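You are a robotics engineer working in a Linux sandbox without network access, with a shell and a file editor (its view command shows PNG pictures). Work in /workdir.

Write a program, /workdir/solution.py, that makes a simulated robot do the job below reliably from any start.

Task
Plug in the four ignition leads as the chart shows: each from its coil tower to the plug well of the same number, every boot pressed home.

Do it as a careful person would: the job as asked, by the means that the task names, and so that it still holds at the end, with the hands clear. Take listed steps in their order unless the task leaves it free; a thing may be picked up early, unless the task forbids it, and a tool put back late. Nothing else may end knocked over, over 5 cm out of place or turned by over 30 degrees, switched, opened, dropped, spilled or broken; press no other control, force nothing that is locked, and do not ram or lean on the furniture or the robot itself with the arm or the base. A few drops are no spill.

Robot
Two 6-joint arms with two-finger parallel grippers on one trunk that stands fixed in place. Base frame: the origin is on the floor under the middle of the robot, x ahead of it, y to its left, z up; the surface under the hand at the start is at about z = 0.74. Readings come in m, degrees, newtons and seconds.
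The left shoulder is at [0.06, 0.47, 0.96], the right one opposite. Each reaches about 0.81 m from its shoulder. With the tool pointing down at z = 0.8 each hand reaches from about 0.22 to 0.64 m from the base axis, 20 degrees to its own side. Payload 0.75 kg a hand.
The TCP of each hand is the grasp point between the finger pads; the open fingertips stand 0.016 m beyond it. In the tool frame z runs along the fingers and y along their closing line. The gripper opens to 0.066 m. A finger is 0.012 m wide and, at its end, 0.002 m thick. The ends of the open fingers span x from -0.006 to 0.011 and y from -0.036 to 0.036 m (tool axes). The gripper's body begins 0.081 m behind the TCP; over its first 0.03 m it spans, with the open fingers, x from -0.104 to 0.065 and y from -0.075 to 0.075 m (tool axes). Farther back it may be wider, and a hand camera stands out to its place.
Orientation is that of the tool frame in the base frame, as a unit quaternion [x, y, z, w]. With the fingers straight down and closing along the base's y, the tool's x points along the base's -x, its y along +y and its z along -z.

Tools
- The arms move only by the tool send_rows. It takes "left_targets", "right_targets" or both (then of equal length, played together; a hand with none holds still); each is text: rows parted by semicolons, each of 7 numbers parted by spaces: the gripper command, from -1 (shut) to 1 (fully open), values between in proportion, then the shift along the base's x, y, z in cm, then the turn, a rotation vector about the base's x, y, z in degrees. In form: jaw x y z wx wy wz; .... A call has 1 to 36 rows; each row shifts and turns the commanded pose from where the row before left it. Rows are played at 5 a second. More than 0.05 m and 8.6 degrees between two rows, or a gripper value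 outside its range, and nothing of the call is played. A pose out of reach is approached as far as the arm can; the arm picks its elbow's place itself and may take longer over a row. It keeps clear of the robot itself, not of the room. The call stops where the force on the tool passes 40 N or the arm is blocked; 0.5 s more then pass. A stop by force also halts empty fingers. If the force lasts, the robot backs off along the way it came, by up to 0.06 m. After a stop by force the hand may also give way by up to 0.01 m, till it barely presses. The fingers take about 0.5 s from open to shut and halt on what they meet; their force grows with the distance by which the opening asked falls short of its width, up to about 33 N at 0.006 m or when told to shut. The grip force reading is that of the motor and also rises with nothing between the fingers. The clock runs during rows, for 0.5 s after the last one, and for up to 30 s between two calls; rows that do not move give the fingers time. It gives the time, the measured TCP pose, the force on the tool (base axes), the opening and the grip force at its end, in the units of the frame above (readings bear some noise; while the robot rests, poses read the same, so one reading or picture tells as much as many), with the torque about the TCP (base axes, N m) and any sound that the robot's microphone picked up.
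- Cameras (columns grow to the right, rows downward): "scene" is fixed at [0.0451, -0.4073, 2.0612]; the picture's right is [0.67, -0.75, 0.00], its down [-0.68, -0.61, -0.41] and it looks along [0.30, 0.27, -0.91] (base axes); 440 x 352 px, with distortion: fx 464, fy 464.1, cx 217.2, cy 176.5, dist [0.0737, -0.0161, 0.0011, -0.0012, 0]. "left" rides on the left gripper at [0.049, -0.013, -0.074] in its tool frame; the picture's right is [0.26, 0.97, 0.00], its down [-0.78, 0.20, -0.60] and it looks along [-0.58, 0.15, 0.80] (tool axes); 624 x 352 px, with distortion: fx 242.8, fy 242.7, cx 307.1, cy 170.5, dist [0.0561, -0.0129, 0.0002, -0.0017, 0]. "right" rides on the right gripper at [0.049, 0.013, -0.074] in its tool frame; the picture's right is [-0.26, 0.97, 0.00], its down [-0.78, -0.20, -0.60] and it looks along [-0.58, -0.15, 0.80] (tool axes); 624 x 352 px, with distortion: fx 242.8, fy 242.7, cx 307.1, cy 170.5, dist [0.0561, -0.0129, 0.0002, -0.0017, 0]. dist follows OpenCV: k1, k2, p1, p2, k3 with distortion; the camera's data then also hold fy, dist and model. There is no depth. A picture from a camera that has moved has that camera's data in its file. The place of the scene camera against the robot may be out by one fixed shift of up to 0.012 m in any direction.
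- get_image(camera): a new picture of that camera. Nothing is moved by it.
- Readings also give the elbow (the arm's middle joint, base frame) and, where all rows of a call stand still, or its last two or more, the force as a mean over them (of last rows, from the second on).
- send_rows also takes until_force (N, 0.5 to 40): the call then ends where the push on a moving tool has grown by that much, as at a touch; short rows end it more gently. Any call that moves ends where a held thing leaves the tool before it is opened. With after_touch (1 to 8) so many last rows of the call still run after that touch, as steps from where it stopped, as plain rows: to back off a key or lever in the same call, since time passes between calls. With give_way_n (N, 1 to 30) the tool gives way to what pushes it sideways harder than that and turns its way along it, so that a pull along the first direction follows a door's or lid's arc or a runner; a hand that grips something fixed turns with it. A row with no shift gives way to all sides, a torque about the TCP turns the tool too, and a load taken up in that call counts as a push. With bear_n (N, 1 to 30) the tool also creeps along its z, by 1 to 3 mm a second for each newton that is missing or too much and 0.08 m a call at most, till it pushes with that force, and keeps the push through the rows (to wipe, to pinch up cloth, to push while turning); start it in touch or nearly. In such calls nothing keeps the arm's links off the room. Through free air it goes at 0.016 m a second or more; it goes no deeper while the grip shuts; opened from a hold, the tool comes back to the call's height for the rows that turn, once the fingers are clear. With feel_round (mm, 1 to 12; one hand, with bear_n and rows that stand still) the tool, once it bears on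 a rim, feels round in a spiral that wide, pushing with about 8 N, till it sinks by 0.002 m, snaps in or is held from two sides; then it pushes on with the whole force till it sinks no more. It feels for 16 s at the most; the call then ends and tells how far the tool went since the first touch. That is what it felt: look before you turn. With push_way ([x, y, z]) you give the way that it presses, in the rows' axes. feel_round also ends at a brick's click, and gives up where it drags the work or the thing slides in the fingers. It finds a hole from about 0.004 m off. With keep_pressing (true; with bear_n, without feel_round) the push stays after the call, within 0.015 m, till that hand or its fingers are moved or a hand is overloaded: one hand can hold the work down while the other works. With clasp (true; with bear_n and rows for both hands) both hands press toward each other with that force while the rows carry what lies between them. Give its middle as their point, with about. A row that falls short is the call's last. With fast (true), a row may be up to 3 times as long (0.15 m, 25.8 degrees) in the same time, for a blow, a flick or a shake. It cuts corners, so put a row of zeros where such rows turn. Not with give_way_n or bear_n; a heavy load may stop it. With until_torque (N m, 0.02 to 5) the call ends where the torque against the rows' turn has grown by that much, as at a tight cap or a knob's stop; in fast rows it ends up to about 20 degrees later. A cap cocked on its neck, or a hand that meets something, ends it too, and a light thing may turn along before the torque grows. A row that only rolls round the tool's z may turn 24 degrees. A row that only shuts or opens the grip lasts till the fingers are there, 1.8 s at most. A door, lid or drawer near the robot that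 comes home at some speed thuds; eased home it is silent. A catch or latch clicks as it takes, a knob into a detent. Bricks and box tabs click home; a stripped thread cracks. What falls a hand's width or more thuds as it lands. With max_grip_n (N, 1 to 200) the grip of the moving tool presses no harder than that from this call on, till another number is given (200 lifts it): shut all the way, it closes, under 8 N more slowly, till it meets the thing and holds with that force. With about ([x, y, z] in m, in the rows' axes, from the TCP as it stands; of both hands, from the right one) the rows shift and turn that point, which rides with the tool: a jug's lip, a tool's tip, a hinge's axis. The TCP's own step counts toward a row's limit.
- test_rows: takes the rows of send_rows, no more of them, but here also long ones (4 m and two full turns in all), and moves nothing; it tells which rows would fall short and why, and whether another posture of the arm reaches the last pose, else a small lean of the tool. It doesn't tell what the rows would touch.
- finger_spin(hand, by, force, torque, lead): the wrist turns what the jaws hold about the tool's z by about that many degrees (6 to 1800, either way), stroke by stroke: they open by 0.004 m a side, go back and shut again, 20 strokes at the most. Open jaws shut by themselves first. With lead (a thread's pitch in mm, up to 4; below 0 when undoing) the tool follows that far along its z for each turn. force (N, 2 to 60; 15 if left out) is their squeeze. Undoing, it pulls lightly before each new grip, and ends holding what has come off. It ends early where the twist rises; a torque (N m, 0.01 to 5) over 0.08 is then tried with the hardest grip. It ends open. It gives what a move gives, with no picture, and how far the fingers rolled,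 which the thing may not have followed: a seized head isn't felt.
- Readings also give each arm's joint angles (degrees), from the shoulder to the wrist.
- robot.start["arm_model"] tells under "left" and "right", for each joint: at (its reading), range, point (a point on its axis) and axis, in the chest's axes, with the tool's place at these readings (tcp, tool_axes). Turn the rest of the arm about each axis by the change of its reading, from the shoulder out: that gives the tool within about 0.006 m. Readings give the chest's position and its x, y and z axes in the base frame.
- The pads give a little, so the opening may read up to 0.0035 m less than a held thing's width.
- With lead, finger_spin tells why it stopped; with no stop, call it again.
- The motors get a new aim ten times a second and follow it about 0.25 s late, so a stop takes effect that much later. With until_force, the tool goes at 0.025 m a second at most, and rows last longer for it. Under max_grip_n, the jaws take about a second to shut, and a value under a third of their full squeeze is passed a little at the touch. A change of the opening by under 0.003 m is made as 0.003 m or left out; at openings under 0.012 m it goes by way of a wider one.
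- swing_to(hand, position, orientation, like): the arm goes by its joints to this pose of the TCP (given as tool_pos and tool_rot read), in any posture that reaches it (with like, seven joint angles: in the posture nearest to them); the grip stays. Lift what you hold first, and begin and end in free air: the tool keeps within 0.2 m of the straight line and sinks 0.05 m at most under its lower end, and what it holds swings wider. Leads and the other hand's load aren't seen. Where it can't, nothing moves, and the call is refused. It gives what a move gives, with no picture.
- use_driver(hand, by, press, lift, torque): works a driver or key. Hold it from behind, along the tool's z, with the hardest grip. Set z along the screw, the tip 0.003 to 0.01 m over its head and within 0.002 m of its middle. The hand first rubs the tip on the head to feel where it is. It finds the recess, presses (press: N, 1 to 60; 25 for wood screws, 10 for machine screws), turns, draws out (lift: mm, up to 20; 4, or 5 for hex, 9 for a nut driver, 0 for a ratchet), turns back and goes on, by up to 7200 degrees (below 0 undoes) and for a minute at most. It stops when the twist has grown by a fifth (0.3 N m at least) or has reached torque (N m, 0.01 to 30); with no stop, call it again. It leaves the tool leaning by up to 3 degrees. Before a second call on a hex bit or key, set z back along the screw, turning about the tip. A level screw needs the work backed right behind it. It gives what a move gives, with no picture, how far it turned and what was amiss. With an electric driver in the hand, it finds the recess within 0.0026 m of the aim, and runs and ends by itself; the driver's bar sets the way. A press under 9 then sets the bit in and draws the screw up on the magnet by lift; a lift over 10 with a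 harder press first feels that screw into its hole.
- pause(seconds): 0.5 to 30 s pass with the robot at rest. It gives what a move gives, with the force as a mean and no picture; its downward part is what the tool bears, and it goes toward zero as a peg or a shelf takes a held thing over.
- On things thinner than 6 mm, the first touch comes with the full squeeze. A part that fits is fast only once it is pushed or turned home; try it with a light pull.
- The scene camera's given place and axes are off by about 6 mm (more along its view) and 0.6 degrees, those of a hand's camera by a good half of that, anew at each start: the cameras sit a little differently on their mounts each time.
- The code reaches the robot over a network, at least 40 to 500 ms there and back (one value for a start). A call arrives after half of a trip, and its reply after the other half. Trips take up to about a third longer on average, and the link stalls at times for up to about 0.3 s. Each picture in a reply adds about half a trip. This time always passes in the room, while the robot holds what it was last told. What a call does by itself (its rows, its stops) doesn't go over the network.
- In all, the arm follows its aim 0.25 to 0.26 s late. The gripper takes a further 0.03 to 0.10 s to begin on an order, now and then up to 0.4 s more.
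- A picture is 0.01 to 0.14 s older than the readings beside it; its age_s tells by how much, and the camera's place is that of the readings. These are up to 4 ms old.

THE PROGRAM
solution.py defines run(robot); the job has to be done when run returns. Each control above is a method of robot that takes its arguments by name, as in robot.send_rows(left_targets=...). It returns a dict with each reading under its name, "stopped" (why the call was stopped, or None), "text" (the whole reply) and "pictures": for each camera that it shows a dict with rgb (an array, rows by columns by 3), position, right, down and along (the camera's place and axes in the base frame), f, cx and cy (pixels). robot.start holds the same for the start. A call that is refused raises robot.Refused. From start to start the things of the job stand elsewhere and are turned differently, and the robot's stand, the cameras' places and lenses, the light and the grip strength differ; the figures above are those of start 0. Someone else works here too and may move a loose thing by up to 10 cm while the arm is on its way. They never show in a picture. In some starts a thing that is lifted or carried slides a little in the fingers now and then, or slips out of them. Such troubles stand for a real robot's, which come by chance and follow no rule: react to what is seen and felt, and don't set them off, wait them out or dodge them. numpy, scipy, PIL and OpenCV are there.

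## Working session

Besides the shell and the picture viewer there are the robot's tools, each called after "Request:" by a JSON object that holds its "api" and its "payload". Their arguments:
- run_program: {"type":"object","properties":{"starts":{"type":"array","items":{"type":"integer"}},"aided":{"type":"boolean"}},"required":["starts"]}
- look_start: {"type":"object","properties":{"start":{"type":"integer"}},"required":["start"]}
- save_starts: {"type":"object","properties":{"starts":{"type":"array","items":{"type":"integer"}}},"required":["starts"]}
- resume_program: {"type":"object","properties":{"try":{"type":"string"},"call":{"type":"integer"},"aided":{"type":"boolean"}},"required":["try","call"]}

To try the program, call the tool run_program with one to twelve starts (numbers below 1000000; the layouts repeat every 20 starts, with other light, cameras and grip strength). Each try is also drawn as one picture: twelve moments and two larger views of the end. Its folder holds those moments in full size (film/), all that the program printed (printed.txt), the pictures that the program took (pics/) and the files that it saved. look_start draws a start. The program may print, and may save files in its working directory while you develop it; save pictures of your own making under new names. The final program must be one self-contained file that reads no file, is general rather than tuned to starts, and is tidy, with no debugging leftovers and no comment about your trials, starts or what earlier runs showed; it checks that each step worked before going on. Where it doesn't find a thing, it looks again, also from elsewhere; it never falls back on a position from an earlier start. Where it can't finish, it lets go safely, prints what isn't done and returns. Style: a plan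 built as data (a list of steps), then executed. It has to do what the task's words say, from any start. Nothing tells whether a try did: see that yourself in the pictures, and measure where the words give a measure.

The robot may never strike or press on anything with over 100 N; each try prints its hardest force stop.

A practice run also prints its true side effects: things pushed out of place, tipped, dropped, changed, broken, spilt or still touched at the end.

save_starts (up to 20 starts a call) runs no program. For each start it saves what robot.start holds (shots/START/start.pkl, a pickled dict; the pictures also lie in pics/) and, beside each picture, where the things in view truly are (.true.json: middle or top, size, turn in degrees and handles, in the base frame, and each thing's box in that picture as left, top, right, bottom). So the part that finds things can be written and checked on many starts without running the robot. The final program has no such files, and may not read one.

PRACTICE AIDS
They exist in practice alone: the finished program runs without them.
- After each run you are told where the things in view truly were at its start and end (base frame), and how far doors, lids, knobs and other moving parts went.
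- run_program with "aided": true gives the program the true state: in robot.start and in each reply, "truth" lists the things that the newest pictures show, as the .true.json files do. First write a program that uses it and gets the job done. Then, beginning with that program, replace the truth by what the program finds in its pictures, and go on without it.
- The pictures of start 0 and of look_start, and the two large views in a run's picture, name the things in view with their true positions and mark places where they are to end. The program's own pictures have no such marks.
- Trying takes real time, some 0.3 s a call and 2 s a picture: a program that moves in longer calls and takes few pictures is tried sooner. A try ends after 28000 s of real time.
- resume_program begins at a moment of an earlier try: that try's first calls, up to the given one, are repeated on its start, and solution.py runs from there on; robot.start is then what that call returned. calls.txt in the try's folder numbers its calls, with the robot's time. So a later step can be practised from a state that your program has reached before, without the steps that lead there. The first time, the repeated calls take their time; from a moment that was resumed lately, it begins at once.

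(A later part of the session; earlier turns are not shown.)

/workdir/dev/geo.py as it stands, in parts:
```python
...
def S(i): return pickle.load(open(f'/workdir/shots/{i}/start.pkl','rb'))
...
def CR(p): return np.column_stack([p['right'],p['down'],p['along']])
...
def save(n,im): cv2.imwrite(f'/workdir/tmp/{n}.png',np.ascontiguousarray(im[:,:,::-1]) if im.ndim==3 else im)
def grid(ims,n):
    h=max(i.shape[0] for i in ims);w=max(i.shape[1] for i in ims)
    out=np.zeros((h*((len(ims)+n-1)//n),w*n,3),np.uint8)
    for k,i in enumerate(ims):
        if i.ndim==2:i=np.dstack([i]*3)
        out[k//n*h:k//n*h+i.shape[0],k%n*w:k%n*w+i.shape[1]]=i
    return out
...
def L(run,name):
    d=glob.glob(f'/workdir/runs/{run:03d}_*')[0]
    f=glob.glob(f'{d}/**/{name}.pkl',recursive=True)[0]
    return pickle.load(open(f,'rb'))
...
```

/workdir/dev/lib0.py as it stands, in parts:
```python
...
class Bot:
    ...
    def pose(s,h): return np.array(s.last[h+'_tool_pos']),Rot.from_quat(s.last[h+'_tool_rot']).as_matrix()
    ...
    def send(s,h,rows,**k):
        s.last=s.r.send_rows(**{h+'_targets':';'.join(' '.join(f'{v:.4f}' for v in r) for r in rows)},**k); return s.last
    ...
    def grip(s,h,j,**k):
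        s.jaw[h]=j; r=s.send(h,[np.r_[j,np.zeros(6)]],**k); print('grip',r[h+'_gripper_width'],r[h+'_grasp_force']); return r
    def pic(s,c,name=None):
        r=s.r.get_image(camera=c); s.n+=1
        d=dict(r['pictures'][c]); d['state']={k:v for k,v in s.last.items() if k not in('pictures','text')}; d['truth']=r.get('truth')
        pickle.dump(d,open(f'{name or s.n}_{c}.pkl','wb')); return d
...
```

Request:
{"api": "run_program", "payload": {"starts": [0], "aided": true}}

```text
start 0: the program ran to its end; ended at 22 s after 24 calls; force stops 0; side effects: il lead coil is still touched; picture: runs/006_start0/film.png
truly, at the start (base frame, m): red ignition lead middle [0.449, -0.093, 0.744]; red long boot middle [0.447, 0.248, 0.75], turned -91.0 degrees; red short boot middle [0.45, -0.422, 0.75], turned 91.0 degrees; yellow ignition lead middle [0.317, -0.123, 0.744]; yellow long boot middle [0.304, 0.197, 0.75], turned -84.0 degrees; yellow short boot middle [0.33, -0.432, 0.75], turned -134.0 degrees; green ignition lead middle [0.425, -0.096, 0.745]; green long boot middle [0.43, 0.145, 0.75], turned -92.0 degrees; green short boot middle [0.42, -0.325, 0.75], turned -101.0 degrees; blue ignition lead middle [0.349, -0.139, 0.745]; blue long boot middle [0.35, 0.087, 0.75], turned -93.0 degrees; blue short boot middle [0.347, -0.353, 0.75], turned 83.0 degrees
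truly, at the end (base frame, m): red ignition lead middle [0.449, -0.093, 0.744]; yellow ignition lead middle [0.317, -0.123, 0.744]; yellow long boot middle [0.304, 0.197, 0.75], turned -84.0 degrees; yellow short boot middle [0.33, -0.432, 0.75], turned -134.0 degrees; green ignition lead middle [0.513, -0.157, 0.874]; green long boot middle [0.447, 0.032, 0.764], turned -42.0 degrees; green short boot middle [0.538, -0.304, 0.85], turned -138.0 degrees; blue ignition lead middle [0.349, -0.139, 0.745]; blue long boot middle [0.35, 0.087, 0.75], turned -93.0 degrees; blue short boot middle [0.347, -0.353, 0.75], turned 83.0 degrees; lead chart middle [0.853, -0.021, 0.873], turned -104.0 degrees
[ 0.7  1.  -1.1] F [1.1, 0.9, 2.5] J [36.7, 38.8, 0.0, 89.8, -32.0, 82.0, -43.2] None t 4.6
right go [ 0.4325 -0.3232  0.781 ] err mm [-2.3 -0.5  3.6] deg [ 0.5  1.5 -0.8] F [-1.9, -1.0, 2.3] J [36.8, 43.2, 0.0, 89.9, -32.3, 78.5, -41.4] None t 5.5
right go [ 0.4325 -0.3232  0.771 ] err mm [-2.6 -0.7  3.3] deg [ 0.7  1.3 -0.7] F [-0.3, 0.0, 2.6] J [36.8, 44.5, 0.0, 89.9, -32.5, 77.3, -40.5] None t 6.5
right go [ 0.4325 -0.3232  0.766 ] err mm [-2.7 -1.   3.3] deg [ 0.7  1.3 -0.7] F [-0.6, -0.8, 2.9] J [36.8, 45.1, 0.0, 89.9, -32.6, 76.8, -40.3] None t 7.3
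right go [ 0.4325 -0.3232  0.761 ] err mm [-2.7 -1.5  4.6] deg [ 0.6  1.2 -0.7] F [-2.4, -1.6, 4.8] J [36.8, 45.6, 0.0, 89.9, -32.8, 76.4, -40.0] None t 8.2
right go [ 0.4325 -0.3232  0.756 ] err mm [-2.2 -1.3  9.4] deg [ 0.2  0.6 -0.8] F [-5.9, -2.7, 14.8] J [37.0, 45.7, 0.0, 89.9, -33.2, 76.4, -39.1] None t 9.0
right go [ 0.4325 -0.3232  0.751 ] err mm [-2.1 -0.7 14.1] deg [ 0.1 -0.  -1.2] F [-12.4, -4.6, 25.0] J [37.1, 45.8, 0.0, 89.8, -33.4, 76.5, -38.3] None t 9.8
grip 0.0133 33.3
   TRUE green ignition lead [0.425, -0.096, 0.745] None None
   TRUE green long boot [0.43, 0.145, 0.75] -93.0 90
   TRUE green short boot [0.423, -0.325, 0.751] -1.0 90
right go [ 0.4325 -0.3232  0.856 ] err mm [-5.  -2.9 -8.5] deg [-0.4  2.3 -0.3] F [1.5, -0.5, -4.1] J [36.9, 35.7, 0.0, 90.1, -32.1, 85.6, -46.1] None t 12.5
right go [ 0.4625 -0.307   0.909 ] err mm [-4.8 -4.3 -9.7] deg [-0.8  3.3  0.1] F [2.4, 1.4, -2.6] J [23.2, 23.7, 0.0, 88.4, -3.2, 75.1, -69.3] None t 14.3
right go [ 0.468  -0.3074  0.9083] err mm [-3.1 -0.5 -6. ] deg [0.2 1.7 1.2] F [6.6, -0.2, -2.6] J [5.0, 12.6, 0.0, 119.2, 66.0, 43.7, -107.4] None t 16.6
right go [ 0.5184 -0.3015  0.8833] err mm [-7.  -2.4 -1.1] deg [0.5 0.9 1.1] F [-4.8, -1.1, 1.5] J [9.0, 17.2, 0.0, 117.2, 78.5, 28.4, -107.4] None t 18.1
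   TRUE green ignition lead [0.497, -0.167, 0.878] None None
   TRUE green long boot [0.447, 0.032, 0.764] -42.0 65
   TRUE green short boot [0.515, -0.322, 0.876] -138.0 6
right go [ 0.5384 -0.2815  0.8553] err mm [-4.4 -4.   1.3] deg [0.6 0.8 1. ] F [-4.4, -1.3, 1.9] J [11.2, 24.2, 0.0, 111.9, 82.5, 26.6, -110.2] None t 19.1
   TRUE green ignition lead [0.512, -0.157, 0.874] None None
   TRUE green long boot [0.447, 0.032, 0.764] -42.0 66
   TRUE green short boot [0.537, -0.304, 0.85] -138.0 6
left go [ 0.439 -0.093  0.917] err mm [-1.8  5.6 -5.5] deg [ 0.5  1.6 -0.5] F [-8.3, 10.4, -0.4] J [54.4, 50.1, 0.0, 44.9, 6.3, 53.1, -6.4] None t 21.6
```

```bash
cd /workdir/dev; head -12 ../runs/006_start0/printed.txt | cut -c1-200; python3 - <<'E'
from geo import *
save('a',grid([L(6,n)['rgb'] for n in ['p2_right','p3_right','p5_right','p6_right','p7_right','p7_left']],3))
E
```

```text
left go [0.35 0.2  1.  ] err mm [ 0.7 -1.6 -2. ] deg [0.1 1.5 0.3] F [6.3, -5.3, 1.0] J [42.6, 9.0, 0.0, 90.5, 1.0, 81.7, 12.7] None t 1.4
right go [ 0.4325 -0.3232  0.816 ] err mm [-0.7 -0.1  4.7] deg [ 0.7  1.  -1.1] F [1.1, 0.9, 2.5] J [36.7, 38.8, 0.0, 89.8, -32.0, 82.0, -43.2] None t 4.6
right go [ 0.4325 -0.3232  0.781 ] err mm [-2.3 -0.5  3.6] deg [ 0.5  1.5 -0.8] F [-1.9, -1.0, 2.3] J [36.8, 43.2, 0.0, 89.9, -32.3, 78.5, -41.4] None t 5.5
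right go [ 0.4325 -0.3232  0.771 ] err mm [-2.6 -0.7  3.3] deg [ 0.7  1.3 -0.7] F [-0.3, 0.0, 2.6] J [36.8, 44.5, 0.0, 89.9, -32.5, 77.3, -40.5] None t 6.5
right go [ 0.4325 -0.3232  0.766 ] err mm [-2.7 -1.   3.3] deg [ 0.7  1.3 -0.7] F [-0.6, -0.8, 2.9] J [36.8, 45.1, 0.0, 89.9, -32.6, 76.8, -40.3] None t 7.3
right go [ 0.4325 -0.3232  0.761 ] err mm [-2.7 -1.5  4.6] deg [ 0.6  1.2 -0.7] F [-2.4, -1.6, 4.8] J [36.8, 45.6, 0.0, 89.9, -32.8, 76.4, -40.0] None t 8.2
right go [ 0.4325 -0.3232  0.756 ] err mm [-2.2 -1.3  9.4] deg [ 0.2  0.6 -0.8] F [-5.9, -2.7, 14.8] J [37.0, 45.7, 0.0, 89.9, -33.2, 76.4, -39.1] None t 9.0
right go [ 0.4325 -0.3232  0.751 ] err mm [-2.1 -0.7 14.1] deg [ 0.1 -0.  -1.2] F [-12.4, -4.6, 25.0] J [37.1, 45.8, 0.0, 89.8, -33.4, 76.5, -38.3] None t 9.8
grip 0.0133 33.3
   TRUE green ignition lead [0.425, -0.096, 0.745] None None
   TRUE green long boot [0.43, 0.145, 0.75] -93.0 90
   TRUE green short boot [0.423, -0.325, 0.751] -1.0 90
```

View /workdir/tmp/a.png

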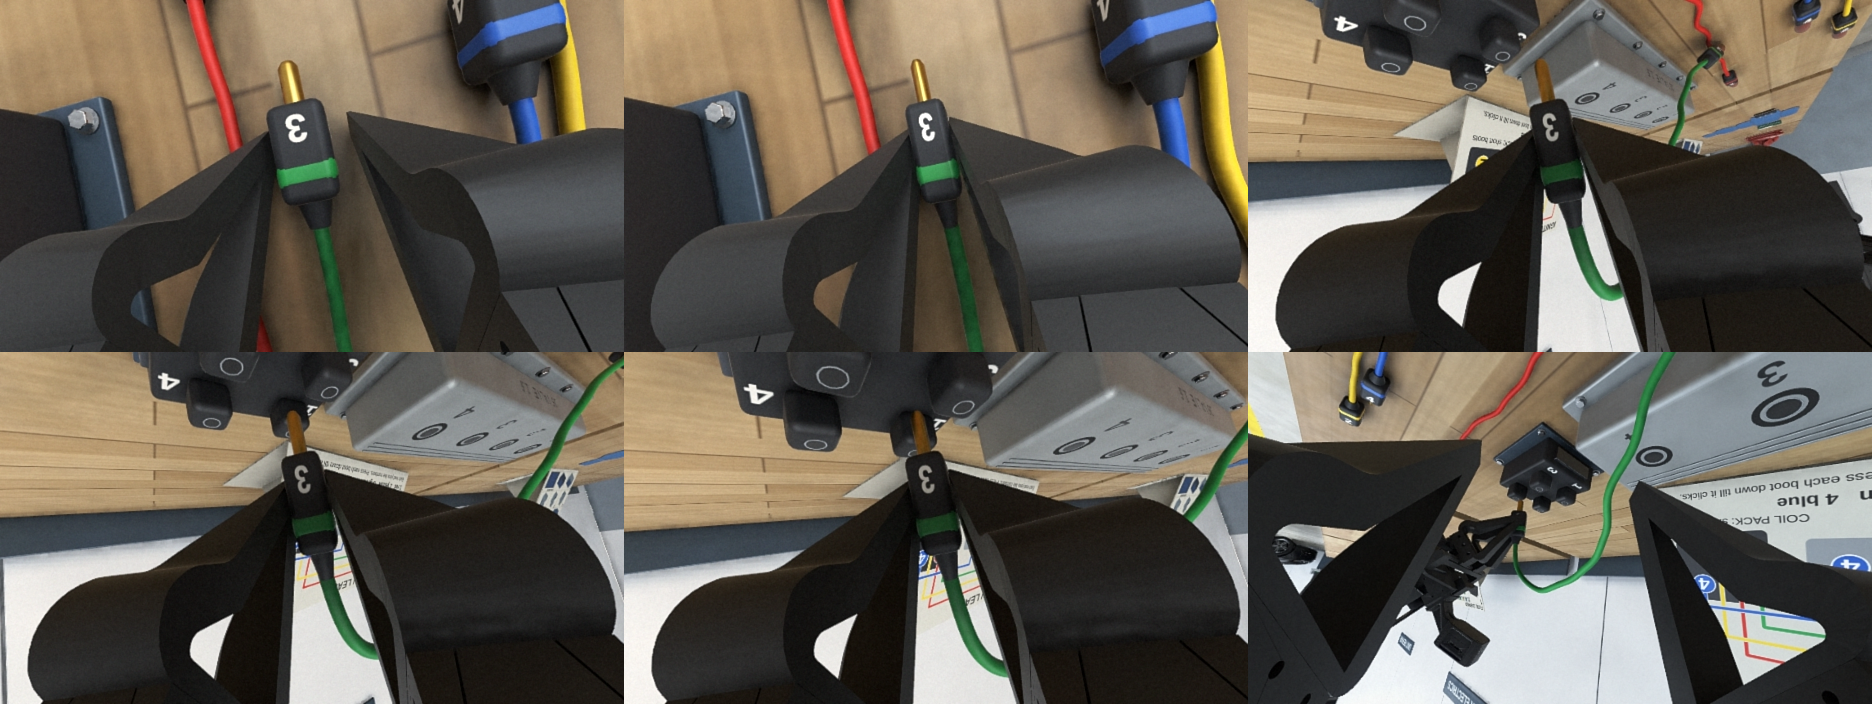

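```bash
cd /workdir/dev; cat > kin.py <<'E'
from geo import *
from scipy.optimize import least_squares
class Kin:
    def __init__(s,m):
        k=[0,1,3,4,5,6]
        s.at=np.array(m['at'])[k];s.pt=np.array(m['point'])[k]+[0,0,.96];s.ax=np.array(m['axis'])[k];s.ax/=np.linalg.norm(s.ax,axis=1)[:,None]
        s.p=np.array(m['tcp'])+[0,0,.96];s.R=Rot.from_matrix(np.array(m['tool_axes']).T).as_matrix()
    def fk(s,q):
        p,R=s.p,s.R
        for j in range(5,-1,-1):
            M=Rot.from_rotvec(s.ax[j]*(q[j]-s.at[j]),degrees=True).as_matrix();p=s.pt[j]+M@(p-s.pt[j]);R=M@R
        return p,R
if __name__=='__main__':
  x,Q=pickle.load(open('../tmp/ba.pkl','rb'))
  for h in ['right','left']:
    K=Kin(S(0)['arm_model'][h]);D=[]
    for k,q in Q.items():
        if 'state' not in q or (k[0]=='l')!=(h=='left'): continue
        p0=L(3,'coil_top_right') if k=='c1' else L(4,f'{k}_{h}')
        st=q['state'];J=np.array(st[h+'_joint angles'])[[0,1,3,4,5,6]];tp=np.array(st[h+'_tool_pos']);R=Rot.from_quat(st[h+'_tool_rot']).as_matrix()
        p,Rk=K.fk(J);print(k,'fk err',((p-tp)*1000).round(1),Rot.from_matrix(Rk@R.T).as_rotvec(degrees=True).round(2),'mount',R.T@(p0['position']-tp))
        D.append((k,J,p,Rk,Rk.T@(p0['position']-p),Rk.T@CR(p0),q))
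    def res(v):
        r=[]
        for k,J,p,Rk,mp,mR,q in D:
            p,R=K.fk(J+v[:6]);r+=list((p+R@(mp+v[6:9])-q['position']-v[9:12])*1000/2)+list(Rot.from_matrix(R@mR@CR(q).T).as_rotvec(degrees=True)/.5)
        return np.r_[r,v[:6]/4,v[6:9]/.002,v[9:12]/.002]
    v=least_squares(res,np.zeros(12),loss='soft_l1',x_scale=[1]*6+[.001]*6).x;print(v);print((res(v)[:-12].reshape(-1,6)*[2,2,2,.5,.5,.5]).round(1))
    if h=='right':
        J=np.array([38.0,41.8,92.5,-32.1,77.9,-39.5]);a,A=K.fk(J);b,B=K.fk(J+v[:6]);print('pick',b-a,Rot.from_matrix(B@A.T).as_rotvec(degrees=True))
        J=np.array([11.2,24.2,111.9,82.5,26.6,-110.2]);a,A=K.fk(J);b,B=K.fk(J+v[:6]);print('ins',b-a,Rot.from_matrix(B@A.T).as_rotvec(degrees=True))
E
python3 kin.py; python3 - <<'E'
import pickle,numpy as np
for i in (0,1,2): print(pickle.load(open(f'/workdir/shots/{i}/start.pkl','rb'))['arm_model']['right']['tool_axes'])
E
```

```text
r0 fk err [-0.1  0.1  0. ] [ 0.07  0.07 -0.09] mount [ 0.0485  0.0125 -0.0744]
r1 fk err [-0.1 -0.1 -0.3] [0.02 0.04 0.  ] mount [ 0.0486  0.0119 -0.074 ]
r2 fk err [ 0.1 -0.  -0.3] [-0.1   0.09 -0.  ] mount [ 0.0483  0.0127 -0.0744]
r3 fk err [-0.1  0.3 -0.2] [-0.03  0.03 -0.05] mount [ 0.0489  0.0124 -0.0738]
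r4 fk err [-0.   0.   0.2] [-0.06  0.    0.09] mount [ 0.0488  0.0127 -0.0741]
r5 fk err [0.1 0.6 0.3] [ 0.04 -0.15 -0.08] mount [ 0.0487  0.0125 -0.0741]
r6 fk err [ 0.3 -0.1  0.2] [-0.03 -0.02  0.12] mount [ 0.0485  0.012  -0.074 ]
r7 fk err [ 0.1  0.1 -0.2] [ 0.1  -0.01  0.01] mount [ 0.0484  0.0128 -0.0742]
c1 fk err [ 0.2 -0.3  0.5] [ 0.11 -0.11 -0.06] mount [ 0.0484  0.0123 -0.0741]
[-0.5975 -0.8998  1.8991  3.4764 -4.9143  1.6329  0.0003 -0.0005  0.001   0.0062  0.0033  0.0004]
[[ -0.7   1.2  -1.   -0.   -0.1   0.3]
 [  0.2   1.1  -0.6  -0.2   0.2   0.2]
 [ -0.1 -11.9   1.2   0.7  -0.4  -1.1]
 [ -0.3   1.3  -0.2   0.    0.3   0.3]
 [  0.2   2.3  -0.6  -0.1  -0.    0.6]
 [ -0.1   1.    0.3  -0.1   0.4  -0.1]
 [ -0.6   1.1  -0.6   0.    0.1   0.3]
 [  2.2  -6.5   0.8   0.   -0.1  -3.1]
 [  3.4  -0.9   1.6  -0.    0.1  -0.2]]
pick [-0.0052  0.0066 -0.0117] [ 5.2766 -1.0293 -2.5393]
ins [ 0.0041 -0.0199 -0.0036] [-0.4078  1.1129 -7.6112]
l0 fk err [0.3 0.4 0.2] [0.03 0.04 0.08] mount [ 0.0479 -0.0129 -0.074 ]
l1 fk err [-0.  -0.4  0.2] [ 0.05 -0.02  0.05] mount [ 0.0487 -0.0128 -0.0731]
l2 fk err [-0.1 -0.   0.1] [ 0.07 -0.04 -0.04] mount [ 0.0482 -0.013  -0.0734]
l3 fk err [-0.4 -0.4 -0.7] [ 0.01  0.11 -0.01] mount [ 0.0485 -0.0129 -0.0732]
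l4 fk err [-0.4 -0.1  0.2] [ 0.03  0.06 -0.03] mount [ 0.0486 -0.0127 -0.0739]
[ 0.7979 -0.3566  0.2285 -1.1265 -1.9578 -0.2523 -0.0002 -0.0015 -0.0005  0.0004 -0.0002 -0.    ]
[[-0.3  1.   0.8 -0.1  0.2  0. ]
 [-1.   0.4 -0.8  0.1 -0.3  0.1]
 [ 0.  -2.4  0.5  0.1 -0.   0.2]
 [ 2.1 -1.3  0.3  0.2 -0.1  0.2]
 [ 0.1  1.3 -0.8 -0.1  0.4 -0.3]]
[[-0.9999, -0.0026, 0.01], [-0.0027, 0.9999, -0.0113], [-0.01, -0.0113, -0.9999]]
[[-0.9999, -0.0032, 0.0159], [-0.0033, 1.0, -0.0081], [-0.0159, -0.0082, -0.9998]]
[[-0.9999, -0.0025, 0.0118], [-0.0026, 1.0, -0.0087], [-0.0118, -0.0088, -0.9999]]
```

```bash
cd /workdir; cat > dev/e4.py <<'E'
def tr(b,h,name='green short'):
    r=b.r.get_image(camera=h); T={t['name']:t for t in r['truth']}
    c=np.array(T[name+' boot']['centre']); e=np.array(T[name.split()[0]+' ignition lead']['corners'][1 if 'short' in name else 0])
    tip=c+(c-e); print('   centre',c,'tip',tip,'tilt',T[name+' boot']['tilt']); return c,tip
def mv(b,h,d,w=(0,0,0),n=1,**k):
    r=b.send(h,[np.r_[b.jaw[h],np.array(d)*100/n,np.array(w)/n]]*n,**k)
    ex=[l for l in r['text'].split('\n') if not l.startswith(('left','right','chest','t:'))]
    print('mv',np.array(d)*1000,r[h+'_tool_pos'],r[h+'_contact_force'],r[h+'_gripper_width'],ex); return r
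def run(robot):
    b=Bot(robot); h='right'; b.jaw[h]=-1
    T=np.array([.5412,-.2747,.805])
    mv(b,h,[0,.028,.01],[5.1,-3.4,0],n=3)
    for i in range(3):
        c,tip=tr(b,h); e=T-tip; e[2]=-.004; mv(b,h,e)
    b.pic(h,'a'); tr(b,h)
    for i in range(16):
        r=mv(b,h,[0,0,-.003])
        if i%2: tr(b,h)
        if i in (4,): b.pic(h,'b')
        if r['stopped']: break
    b.pic(h,'c')
    b.grip(h,0.2); b.pic(h,'d'); tr(b,h)
    mv(b,h,[-.06,-.06,.07],n=4); b.pic(h,'e'); tr(b,h)
E
cat dev/lib0.py dev/e4.py > solution.py
```

```text
(no output)
```

Request:
{"api": "resume_program", "payload": {"try": "runs/006_start0", "call": 22, "aided": true}}

```text
start 0: the program ran to its end; ended at 40 s after 36 calls; force stops 1, the hardest at 44 N; side effects: none; picture: runs/007_start0/film.png
truly, at the start (base frame, m): red ignition lead middle [0.449, -0.093, 0.744]; red long boot middle [0.447, 0.248, 0.75], turned -91.0 degrees; red short boot middle [0.45, -0.422, 0.75], turned 91.0 degrees; yellow ignition lead middle [0.317, -0.123, 0.744]; yellow long boot middle [0.304, 0.197, 0.75], turned -84.0 degrees; yellow short boot middle [0.33, -0.432, 0.75], turned -134.0 degrees; green ignition lead middle [0.425, -0.096, 0.745]; green long boot middle [0.43, 0.145, 0.75], turned -92.0 degrees; green short boot middle [0.42, -0.325, 0.75], turned -101.0 degrees; blue ignition lead middle [0.349, -0.139, 0.745]; blue long boot middle [0.35, 0.087, 0.75], turned -93.0 degrees; blue short boot middle [0.347, -0.353, 0.75], turned 83.0 degrees
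truly, at the end (base frame, m): red ignition lead middle [0.449, -0.093, 0.744]; red long boot middle [0.447, 0.248, 0.75], turned -91.0 degrees; red short boot middle [0.45, -0.422, 0.75], turned 96.0 degrees; yellow ignition lead middle [0.317, -0.123, 0.744]; yellow long boot middle [0.304, 0.197, 0.75], turned -84.0 degrees; yellow short boot middle [0.33, -0.432, 0.75], turned -134.0 degrees; green ignition lead middle [0.515, -0.146, 0.874]; green long boot middle [0.447, 0.032, 0.764], turned -42.0 degrees; green short boot middle [0.542, -0.275, 0.825], turned -139.0 degrees; blue ignition lead middle [0.349, -0.139, 0.745]; blue long boot middle [0.35, 0.087, 0.75], turned -93.0 degrees; blue short boot middle [0.347, -0.353, 0.75], turned 83.0 degrees
mv [ 0. 28. 10.] [0.5396, -0.2576, 0.869] [1.6, 0.4, 1.4] 0.0173 []
   centre [ 0.542 -0.277  0.86 ] tip [ 0.541 -0.277  0.83 ] tilt 1
mv [ 0.2  2.3 -4. ] [0.5397, -0.2552, 0.8643] [1.1, 0.5, 1.6] 0.0197 []
   centre [ 0.542 -0.274  0.855] tip [ 0.542 -0.274  0.825] tilt 1
mv [-0.8 -0.7 -4. ] [0.5385, -0.255, 0.8611] [1.2, -0.5, 2.9] 0.0197 []
   centre [ 0.54  -0.274  0.851] tip [ 0.539 -0.274  0.821] tilt 1
mv [ 2.2 -0.7 -4. ] [0.5378, -0.255, 0.8539] [-1.3, 0.6, 3.1] 0.0197 []
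   centre [ 0.539 -0.274  0.844] tip [ 0.538 -0.274  0.814] tilt 2
mv [ 0.  0. -3.] [0.538, -0.2552, 0.8514] [-1.6, -0.2, 2.7] 0.0197 []
mv [ 0.  0. -3.] [0.538, -0.2554, 0.8486] [-2.2, 0.5, 2.2] 0.0197 []
   centre [ 0.539 -0.274  0.839] tip [ 0.538 -0.274  0.81 ] tilt 2
mv [ 0.  0. -3.] [0.5387, -0.255, 0.8472] [-0.6, 0.1, 2.8] 0.0197 []
mv [ 0.  0. -3.] [0.5399, -0.2557, 0.8454] [-3.1, 0.1, 5.2] 0.0197 []
   centre [ 0.541 -0.275  0.835] tip [ 0.54  -0.275  0.805] tilt 1
mv [ 0.  0. -3.] [0.5407, -0.2555, 0.8434] [-0.7, -0.8, 5.0] 0.0197 []
mv [ 0.  0. -3.] [0.5409, -0.2556, 0.8409] [-0.4, -1.2, 5.8] 0.0197 []
   centre [ 0.542 -0.275  0.83 ] tip [ 0.542 -0.275  0.801] tilt 1
mv [ 0.  0. -3.] [0.5408, -0.2558, 0.839] [-0.4, -0.5, 6.2] 0.0197 []
mv [ 0.  0. -3.] [0.5412, -0.2557, 0.8374] [-6.2, -2.5, 10.2] 0.0197 []
   centre [ 0.542 -0.275  0.827] tip [ 0.542 -0.275  0.798] tilt 1
mv [ 0.  0. -3.] [0.5413, -0.2557, 0.8369] [-11.0, -4.7, 15.4] 0.0197 []
mv [ 0.  0. -3.] [0.5419, -0.2555, 0.8364] [-15.8, -7.9, 19.8] 0.0197 []
   centre [ 0.542 -0.275  0.826] tip [ 0.541 -0.276  0.797] tilt 2
mv [ 0.  0. -3.] [0.5423, -0.2553, 0.8361] [-18.3, -8.6, 23.0] 0.0199 []
mv [ 0.  0. -3.] [0.5425, -0.2553, 0.8359] [-25.3, -11.3, 27.1] 0.0197 []
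   centre [ 0.542 -0.274  0.825] tip [ 0.541 -0.274  0.795] tilt 3
mv [ 0.  0. -3.] [0.5419, -0.255, 0.8357] [-5.7, -2.7, 4.0] 0.0197 ['stops so far: 1, the hardest at 44 N', 'stopped in row 1 (right hand): the force on the tool passed its limit at 44 N (the readings are from after the stop); the commanded pose is now the measured one']
grip 0.0398 0.0
   centre [ 0.542 -0.275  0.825] tip [ 0.542 -0.275  0.795] tilt 1
mv [-60. -60.  70.] [0.486, -0.3157, 0.9035] [6.0, 1.4, -3.3] 0.0398 ['stops so far: 1, the hardest at 44 N']
   centre [ 0.542 -0.275  0.825] tip [ 0.542 -0.275  0.795] tilt 1
```

```bash
cd /workdir/dev; cat ../runs/007_*/printed.txt | cut -c1-260; python3 - <<'E'
from geo import *
save('a',grid([L(7,n+'_right')['rgb'] for n in 'abcde'],3))
E
```

```text
mv [ 0. 28. 10.] [0.5396, -0.2576, 0.869] [1.6, 0.4, 1.4] 0.0173 []
   centre [ 0.542 -0.277  0.86 ] tip [ 0.541 -0.277  0.83 ] tilt 1
mv [ 0.2  2.3 -4. ] [0.5397, -0.2552, 0.8643] [1.1, 0.5, 1.6] 0.0197 []
   centre [ 0.542 -0.274  0.855] tip [ 0.542 -0.274  0.825] tilt 1
mv [-0.8 -0.7 -4. ] [0.5385, -0.255, 0.8611] [1.2, -0.5, 2.9] 0.0197 []
   centre [ 0.54  -0.274  0.851] tip [ 0.539 -0.274  0.821] tilt 1
mv [ 2.2 -0.7 -4. ] [0.5378, -0.255, 0.8539] [-1.3, 0.6, 3.1] 0.0197 []
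   centre [ 0.539 -0.274  0.844] tip [ 0.538 -0.274  0.814] tilt 2
mv [ 0.  0. -3.] [0.538, -0.2552, 0.8514] [-1.6, -0.2, 2.7] 0.0197 []
mv [ 0.  0. -3.] [0.538, -0.2554, 0.8486] [-2.2, 0.5, 2.2] 0.0197 []
   centre [ 0.539 -0.274  0.839] tip [ 0.538 -0.274  0.81 ] tilt 2
mv [ 0.  0. -3.] [0.5387, -0.255, 0.8472] [-0.6, 0.1, 2.8] 0.0197 []
mv [ 0.  0. -3.] [0.5399, -0.2557, 0.8454] [-3.1, 0.1, 5.2] 0.0197 []
   centre [ 0.541 -0.275  0.835] tip [ 0.54  -0.275  0.805] tilt 1
mv [ 0.  0. -3.] [0.5407, -0.2555, 0.8434] [-0.7, -0.8, 5.0] 0.0197 []
mv [ 0.  0. -3.] [0.5409, -0.2556, 0.8409] [-0.4, -1.2, 5.8] 0.0197 []
   centre [ 0.542 -0.275  0.83 ] tip [ 0.542 -0.275  0.801] tilt 1
mv [ 0.  0. -3.] [0.5408, -0.2558, 0.839] [-0.4, -0.5, 6.2] 0.0197 []
mv [ 0.  0. -3.] [0.5412, -0.2557, 0.8374] [-6.2, -2.5, 10.2] 0.0197 []
   centre [ 0.542 -0.275  0.827] tip [ 0.542 -0.275  0.798] tilt 1
mv [ 0.  0. -3.] [0.5413, -0.2557, 0.8369] [-11.0, -4.7, 15.4] 0.0197 []
mv [ 0.  0. -3.] [0.5419, -0.2555, 0.8364] [-15.8, -7.9, 19.8] 0.0197 []
   centre [ 0.542 -0.275  0.826] tip [ 0.541 -0.276  0.797] tilt 2
mv [ 0.  0. -3.] [0.5423, -0.2553, 0.8361] [-18.3, -8.6, 23.0] 0.0199 []
mv [ 0.  0. -3.] [0.5425, -0.2553, 0.8359] [-25.3, -11.3, 27.1] 0.0197 []
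   centre [ 0.542 -0.274  0.825] tip [ 0.541 -0.274  0.795] tilt 3
mv [ 0.  0. -3.] [0.5419, -0.255, 0.8357] [-5.7, -2.7, 4.0] 0.0197 ['stops so far: 1, the hardest at 44 N', 'stopped in row 1 (right hand): the force on the tool passed its limit at 44 N (the readings are from after the stop); the commanded pose is now the mea
grip 0.0398 0.0
   centre [ 0.542 -0.275  0.825] tip [ 0.542 -0.275  0.795] tilt 1
mv [-60. -60.  70.] [0.486, -0.3157, 0.9035] [6.0, 1.4, -3.3] 0.0398 ['stops so far: 1, the hardest at 44 N']
   centre [ 0.542 -0.275  0.825] tip [ 0.542 -0.275  0.795] tilt 1
```

View /workdir/tmp/a.png

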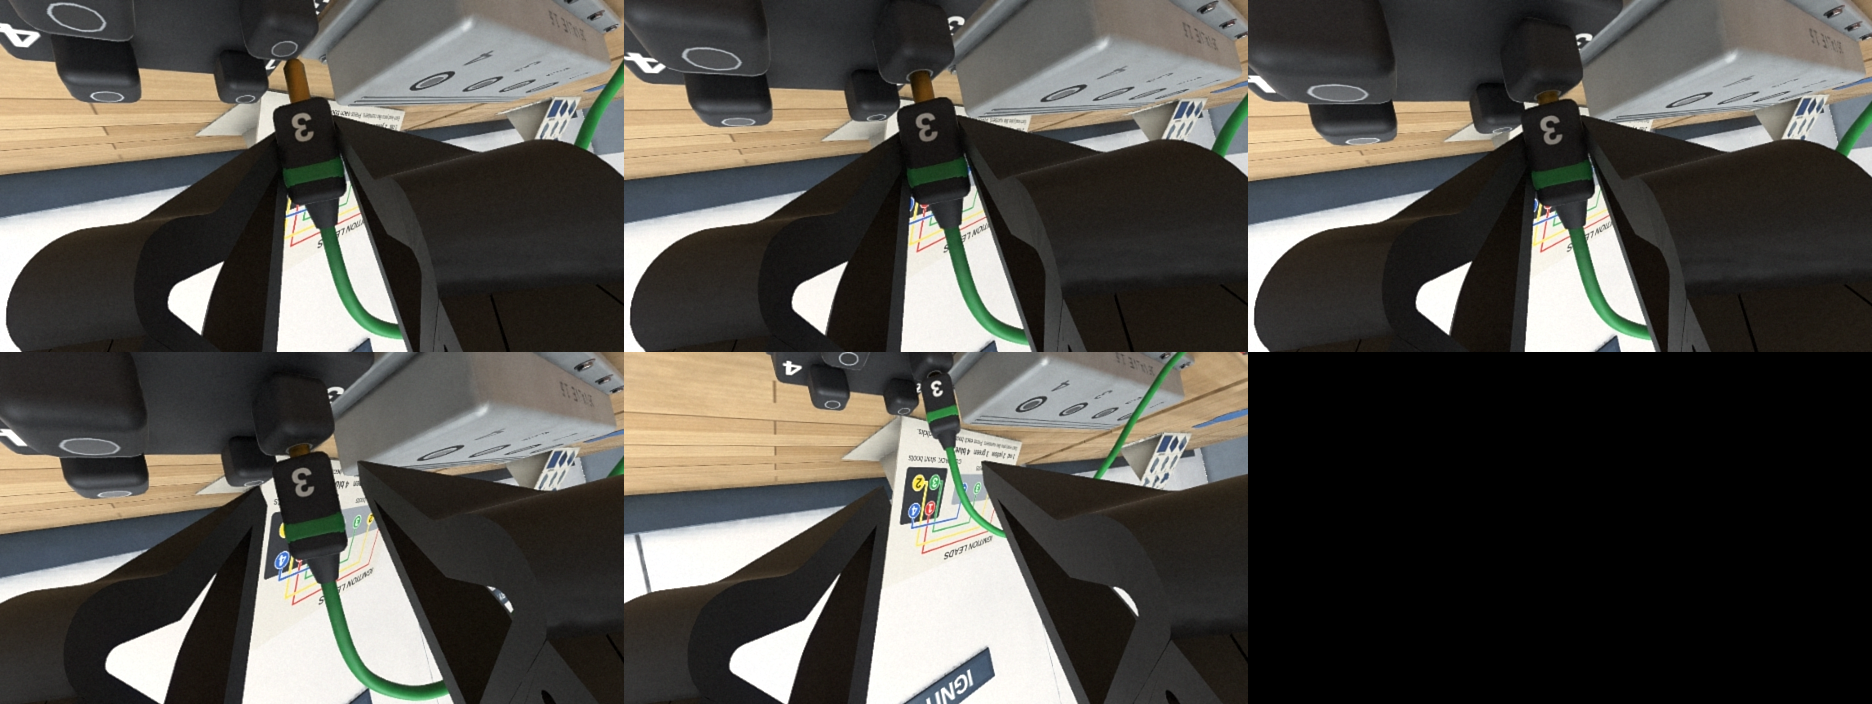

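```bash
cd /workdir; sed -n 20,48p runs/007_start0/calls.txt | tr '\n' ';'; python3 - <<'E'
s=open('dev/e4.py').read()
s=s[:s.index('def run')]
open('dev/e4h.py','w').write(s)
open('dev/e5.py','w').write(s+'''
def run(robot):
    b=Bot(robot); h='right'; b.jaw[h]=-1
    tr(b,h)
    for f in (8,14,20,26,30):
        r=mv(b,h,[0,0,0],n=10,bear_n=f,push_way=[0,0,-1]); tr(b,h); print(r['right_tool_rot'],r['right_ft_torque'],r['t'])
    b.pic(h,'c')
''')
E
cat dev/lib0.py dev/e5.py > solution.py
```

```text
20 18.2 s get_image;21 19.1 s send_rows;22 19.2 s get_image;23 20.5 s send_rows;24 20.7 s get_image;25 21.6 s send_rows;26 21.7 s get_image;27 22.6 s send_rows;28 22.7 s get_image;29 23.6 s send_rows;30 23.8 s get_image;31 23.9 s get_image;32 24.9 s send_rows;33 25.7 s send_rows;34 25.8 s get_image;35 26.7 s send_rows;36 27.5 s send_rows;37 27.7 s get_image;38 28.6 s send_rows;39 28.7 s get_image;40 29.6 s send_rows;41 29.7 s get_image;42 30.6 s send_rows;43 31.4 s send_rows;44 31.5 s get_image;45 32.4 s send_rows;46 33.3 s send_rows;47 33.4 s get_image;48 34.3 s send_rows;
```

Request:
{"api": "resume_program", "payload": {"try": "runs/007_start0", "call": 38, "aided": true}}

```text
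start 0: the program ran to its end; ended at 41 s after 12 calls; force stops 2, the hardest at 50 N; side effects: il lead coil is still touched; picture: runs/008_start0/film.png
truly, at the start (base frame, m): red ignition lead middle [0.449, -0.093, 0.744]; red long boot middle [0.447, 0.248, 0.75], turned -91.0 degrees; red short boot middle [0.45, -0.422, 0.75], turned 91.0 degrees; yellow ignition lead middle [0.317, -0.123, 0.744]; yellow long boot middle [0.304, 0.197, 0.75], turned -84.0 degrees; yellow short boot middle [0.33, -0.432, 0.75], turned -134.0 degrees; green ignition lead middle [0.425, -0.096, 0.745]; green long boot middle [0.43, 0.145, 0.75], turned -92.0 degrees; green short boot middle [0.42, -0.325, 0.75], turned -101.0 degrees; blue ignition lead middle [0.349, -0.139, 0.745]; blue long boot middle [0.35, 0.087, 0.75], turned -93.0 degrees; blue short boot middle [0.347, -0.353, 0.75], turned 83.0 degrees
truly, at the end (base frame, m): red ignition lead middle [0.449, -0.093, 0.744]; red long boot middle [0.447, 0.248, 0.75], turned -91.0 degrees; red short boot middle [0.45, -0.422, 0.75], turned 96.0 degrees; yellow ignition lead middle [0.317, -0.123, 0.744]; yellow long boot middle [0.304, 0.197, 0.75], turned -84.0 degrees; green ignition lead middle [0.517, -0.145, 0.873]; green long boot middle [0.447, 0.032, 0.764], turned -42.0 degrees; green short boot middle [0.542, -0.274, 0.824], turned -138.0 degrees; blue ignition lead middle [0.349, -0.139, 0.745]; blue long boot middle [0.35, 0.087, 0.75], turned -93.0 degrees; blue short boot middle [0.347, -0.353, 0.75], turned 83.0 degrees; lead chart middle [0.853, -0.021, 0.873], turned -104.0 degrees
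   centre [ 0.542 -0.275  0.833] tip [ 0.542 -0.275  0.804] tilt 1
mv [0 0 0] [0.541, -0.2558, 0.8368] [-5.1, -3.2, 8.2] 0.0197 []
   centre [ 0.542 -0.275  0.826] tip [ 0.542 -0.275  0.796] tilt 1
[-0.368, 0.812, 0.184, 0.414] [-0.13, 0.15, -0.08] 31.4
mv [0 0 0] [0.5415, -0.2554, 0.8361] [-9.0, -4.5, 14.8] 0.0197 []
   centre [ 0.542 -0.275  0.825] tip [ 0.541 -0.275  0.795] tilt 2
[-0.369, 0.81, 0.184, 0.418] [-0.39, 0.2, -0.09] 34.2
mv [0 0 0] [0.542, -0.2554, 0.8357] [-15.5, -7.0, 20.3] 0.0197 []
   centre [ 0.542 -0.275  0.825] tip [ 0.541 -0.276  0.796] tilt 2
[-0.368, 0.808, 0.185, 0.421] [-0.39, 0.29, -0.19] 37.0
mv [0 0 0] [0.5417, -0.255, 0.835] [-7.8, -3.5, 5.0] 0.0197 ['stops so far: 1, the hardest at 41 N', 'stopped in row 4 (right hand): the force on the tool passed its limit at 41 N (the readings are from after the stop); the commanded pose is now the measured one']
   centre [ 0.542 -0.274  0.825] tip [ 0.541 -0.274  0.796] tilt 3
[-0.369, 0.806, 0.186, 0.424] [0.19, -0.27, -0.16] 38.6
mv [0 0 0] [0.5419, -0.2549, 0.835] [-4.8, -2.3, 3.8] 0.0197 ['stops so far: 2, the hardest at 50 N', 'stopped in row 5 (right hand): the force on the tool passed its limit at 50 N (the readings are from after the stop); the commanded pose is now the measured one']
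   centre [ 0.542 -0.274  0.824] tip [ 0.541 -0.274  0.794] tilt 3
[-0.37, 0.8, 0.189, 0.433] [0.39, -0.3, -0.03] 40.2
```

```bash
cd /workdir/dev; cat >> kin.py <<'E'
def jac(K,q):
    p,R=K.fk(q);J=np.zeros((6,6))
    for j in range(6):
        d=np.zeros(6);d[j]=.01;a,A=K.fk(q+d);J[:,j]=np.r_[a-p,Rot.from_matrix(A@R.T).as_rotvec()]/np.radians(.01)
    return J
def ik(K,p,R,q):
    q=np.array(q,float)
    for i in range(20):
        a,A=K.fk(q);e=np.r_[p-a,Rot.from_matrix(R@A.T).as_rotvec()];q=q+np.degrees(np.linalg.solve(jac(K,q),e))
    return q
E
python3 - <<'E'
from kin import *
import re
K=Kin(S(0)['arm_model']['right'])
st=L(7,'c_right')['state'];q=np.array(st['right_joint angles'])[[0,1,3,4,5,6]];print(q)
J=jac(K,q)
kq=np.array([43,265,227,10.4,37.1,10.4])
C=J[:3]@np.diag(1/kq)@J[:3].T;print(C*1000);print(np.linalg.solve(C,[.0013,.0004,.0135]))
# identify from free moves: torque from reading vs. lag
rows=[]
for run in (3,4,5,6):
  d=glob.glob(f'/workdir/runs/{run:03d}_*')[0]
  for l in open(d+'/printed.txt'):
    m=re.match(r'right go \[(.*?)\] err mm \[(.*?)\] deg \[(.*?)\] F \[(.*?)\] J \[(.*?)\] None',l)
    if m:
        e=np.r_[np.array(m[2].split(),float)/1000,np.radians(np.array(m[3].split(),float))];F=np.array(m[4].split(','),float);q=np.array(m[5].split(','),float)[[0,1,3,4,5,6]]
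        J=jac(K,q);lag=np.linalg.solve(J,e);print(np.degrees(lag).round(2),(J[:3].T@F).round(2))
E
```

```text
[  14.    30.3  112.5  112.9   30.  -138.1]
[[ 2.3287 -2.6122  0.9998]
 [-2.6122  6.1103  0.5669]
 [ 0.9998  0.5669  2.1513]]
[-13.6277  -7.104   14.4809]
[-0.42 -1.7   3.2   0.12 -1.63 -0.18] [0.35 1.38 2.75 0.02 2.21 0.  ]
[-0.44  1.17  0.21  0.73  0.2  -0.57] [-0.14 -0.01 -2.93 -0.09 -2.13 -0.  ]
[-0.46  0.51  0.19 -0.67 -0.87  1.2 ] [-0.31  0.63 -1.36 -0.14  0.08 -0.  ]
[-0.36  0.58 -0.13 -0.75 -1.05  0.44] [ 0.22  1.09 -0.99 -0.15 -0.19 -0.  ]
[-0.   -1.09  0.79  0.01 -0.24 -0.21] [-0.07  0.71  2.42 -0.04  1.28  0.  ]
[-0.09 -1.26  1.44  0.13 -0.42 -0.21] [ 0.1   0.39  1.87 -0.04  1.12  0.  ]
[-0.78  0.85 -0.12  0.67  0.42 -0.8 ] [ 0.21  1.14  0.58  0.1  -0.18 -0.  ]
[-0.4  -1.25  2.55  0.13 -1.01 -0.65] [-0.21  0.05  1.6  -0.09  1.17  0.  ]
[-0.12 -0.31  0.82 -0.06 -0.71  0.16] [ 0.04  0.65  2.34 -0.02  1.49  0.  ]
[ 0.04 -0.06  0.18  0.71  0.5   0.2 ] [0.21 0.59 2.18 0.07 1.45 0.  ]
[-0.16 -2.35  4.63  0.11 -2.31 -0.46] [-0.    1.33  2.32 -0.04  2.37  0.  ]
[-0.47  0.75  0.83  1.19 -0.13 -1.39] [ 0.2  -0.06 -2.43 -0.   -1.7  -0.  ]
[ 0.24 -0.72  1.76 -0.56 -0.98  0.51] [-0.36  0.24  2.03  0.19  1.5   0.  ]
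[-0.35 -0.02  0.56  0.85  0.94 -0.69] [ 0.31  0.47  2.3  -0.29  1.46 -0.  ]
[-0.12 -0.75  1.91  0.72 -1.33 -0.62] [0.1  0.57 2.58 0.04 1.79 0.  ]
[-0.13 -1.41  3.95  0.34 -2.04 -0.23] [0.52 2.01 2.64 0.17 2.38 0.  ]
[ 0.77  0.29  0.05 -1.66  0.61  1.74] [-0.34  0.23 -1.67  0.03 -1.09 -0.  ]
[-0.43 -0.07  0.26  0.43  0.21 -0.22] [-0.14  0.99  0.99 -0.12 -0.12  0.  ]
[-0.51 -0.46 -0.76  1.49  1.23 -0.88] [ 0.37 -1.19 -0.91 -0.22  0.01  0.  ]
[-0.32 -0.55 -0.46  1.41  1.28 -1.07] [ 0.04 -1.65  0.31 -0.06  1.11 -0.  ]
[-0.24  1.07 -0.07 -0.21 -0.19 -0.45] [-0.03  1.21  0.46  0.25 -0.38 -0.  ]
[-0.25  1.21  0.09  0.01  0.44 -0.18] [ 0.26  0.93  0.03  0.13 -0.43  0.  ]
[ 0.43  0.78 -0.5  -0.46 -0.47  0.74] [-0.46  0.36 -1.18  0.27 -0.7   0.  ]
[ 0.09 -0.04 -0.24 -1.44 -0.04  1.82] [ 0.14 -0.82  0.92 -0.16  0.44 -0.  ]
[ 0.21 -0.15 -0.09 -1.55 -0.26  1.95] [-0.16 -0.65  0.72 -0.12  0.21 -0.  ]
[-0.52 -0.39 -0.75  1.41  1.15 -1.05] [ 0.17 -1.16 -0.86 -0.29  0.02  0.  ]
[-0.44 -0.38 -0.41  1.49  1.1  -1.46] [-0.09 -0.51  0.44  0.03  0.6  -0.  ]
[-0.43 -0.59  0.    1.44  0.63 -1.31] [ 0.04 -0.95 -0.25 -0.15  0.32 -0.  ]
[-0.45 -0.64  0.09  1.42  0.57 -1.31] [-0.21 -0.93 -0.03 -0.19  0.49 -0.  ]
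[-0.45 -0.84  0.24  1.31  0.64 -1.26] [-0.24 -1.28  0.43 -0.11  1.   -0.  ]
[-0.27 -1.36  0.34  0.93  1.16 -0.78] [-0.14 -4.43  0.42 -0.39  2.65 -0.  ]
[-0.15 -1.96  0.44  0.86  1.59 -0.24] [ 0.11 -7.12  1.41 -0.28  4.76 -0.  ]
[-0.3   1.1   0.17  0.93  0.35 -0.96] [-0.4   1.46  0.36  0.08 -0.58  0.  ]
[-0.5   1.77 -0.6   0.53  2.14 -0.92] [ 0.18  0.95 -0.2   0.08 -0.61  0.  ]
[-0.42  1.14 -0.56 -1.26  1.76  0.61] [-1.15  0.7  -1.45  0.26 -1.16  0.  ]
[-0.79 -0.42  0.86 -0.89  1.83  0.03] [ 0.3  -0.33  1.21 -0.23  0.46 -0.  ]
[-1.02 -0.46  0.45 -1.79  2.01  0.95] [ 0.2  -0.48  1.   -0.18  0.38 -0.  ]
```

```bash
cd /workdir; python3 - <<'E'
k=open('dev/kin.py').read()
kin=k[k.index('class Kin'):k.index("if __name__")]+k[k.index('def jac'):]
import pickle
am=pickle.load(open('shots/0/start.pkl','rb'))['arm_model']
open('dev/kin0.py','w').write(kin+f'\nAM={am!r}\n')
open('dev/e5.py','w').write(open('dev/e4h.py').read()+'''
def run(robot):
    b=Bot(robot); h='right'; b.jaw[h]=-1
    tr(b,h); K=Kin(AM[h])
    for i in range(3): mv(b,h,[0,0,-.002])
    for i in range(12):
        q=np.array(b.last[h+'_joint angles'])[[0,1,3,4,5,6]];J=jac(K,q);p,R=b.pose(h)
        F=np.array([0,0,-3.]);w=np.r_[F,np.cross(R@[.0025,0,.007],F)]
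        d=J@((J.T@w)/np.array([43,265,227,10.4,37.1,10.4]))
        r=mv(b,h,d[:3],np.degrees(d[3:])); print(r['right_tool_rot'],r['right_ft_torque'],np.degrees(d[3:]))
        if i%2: tr(b,h)
        if r['stopped']: break
    b.pic(h,'c')
''')
E
cat dev/lib0.py dev/kin0.py dev/e5.py > solution.py
```

```text
(no output)
```

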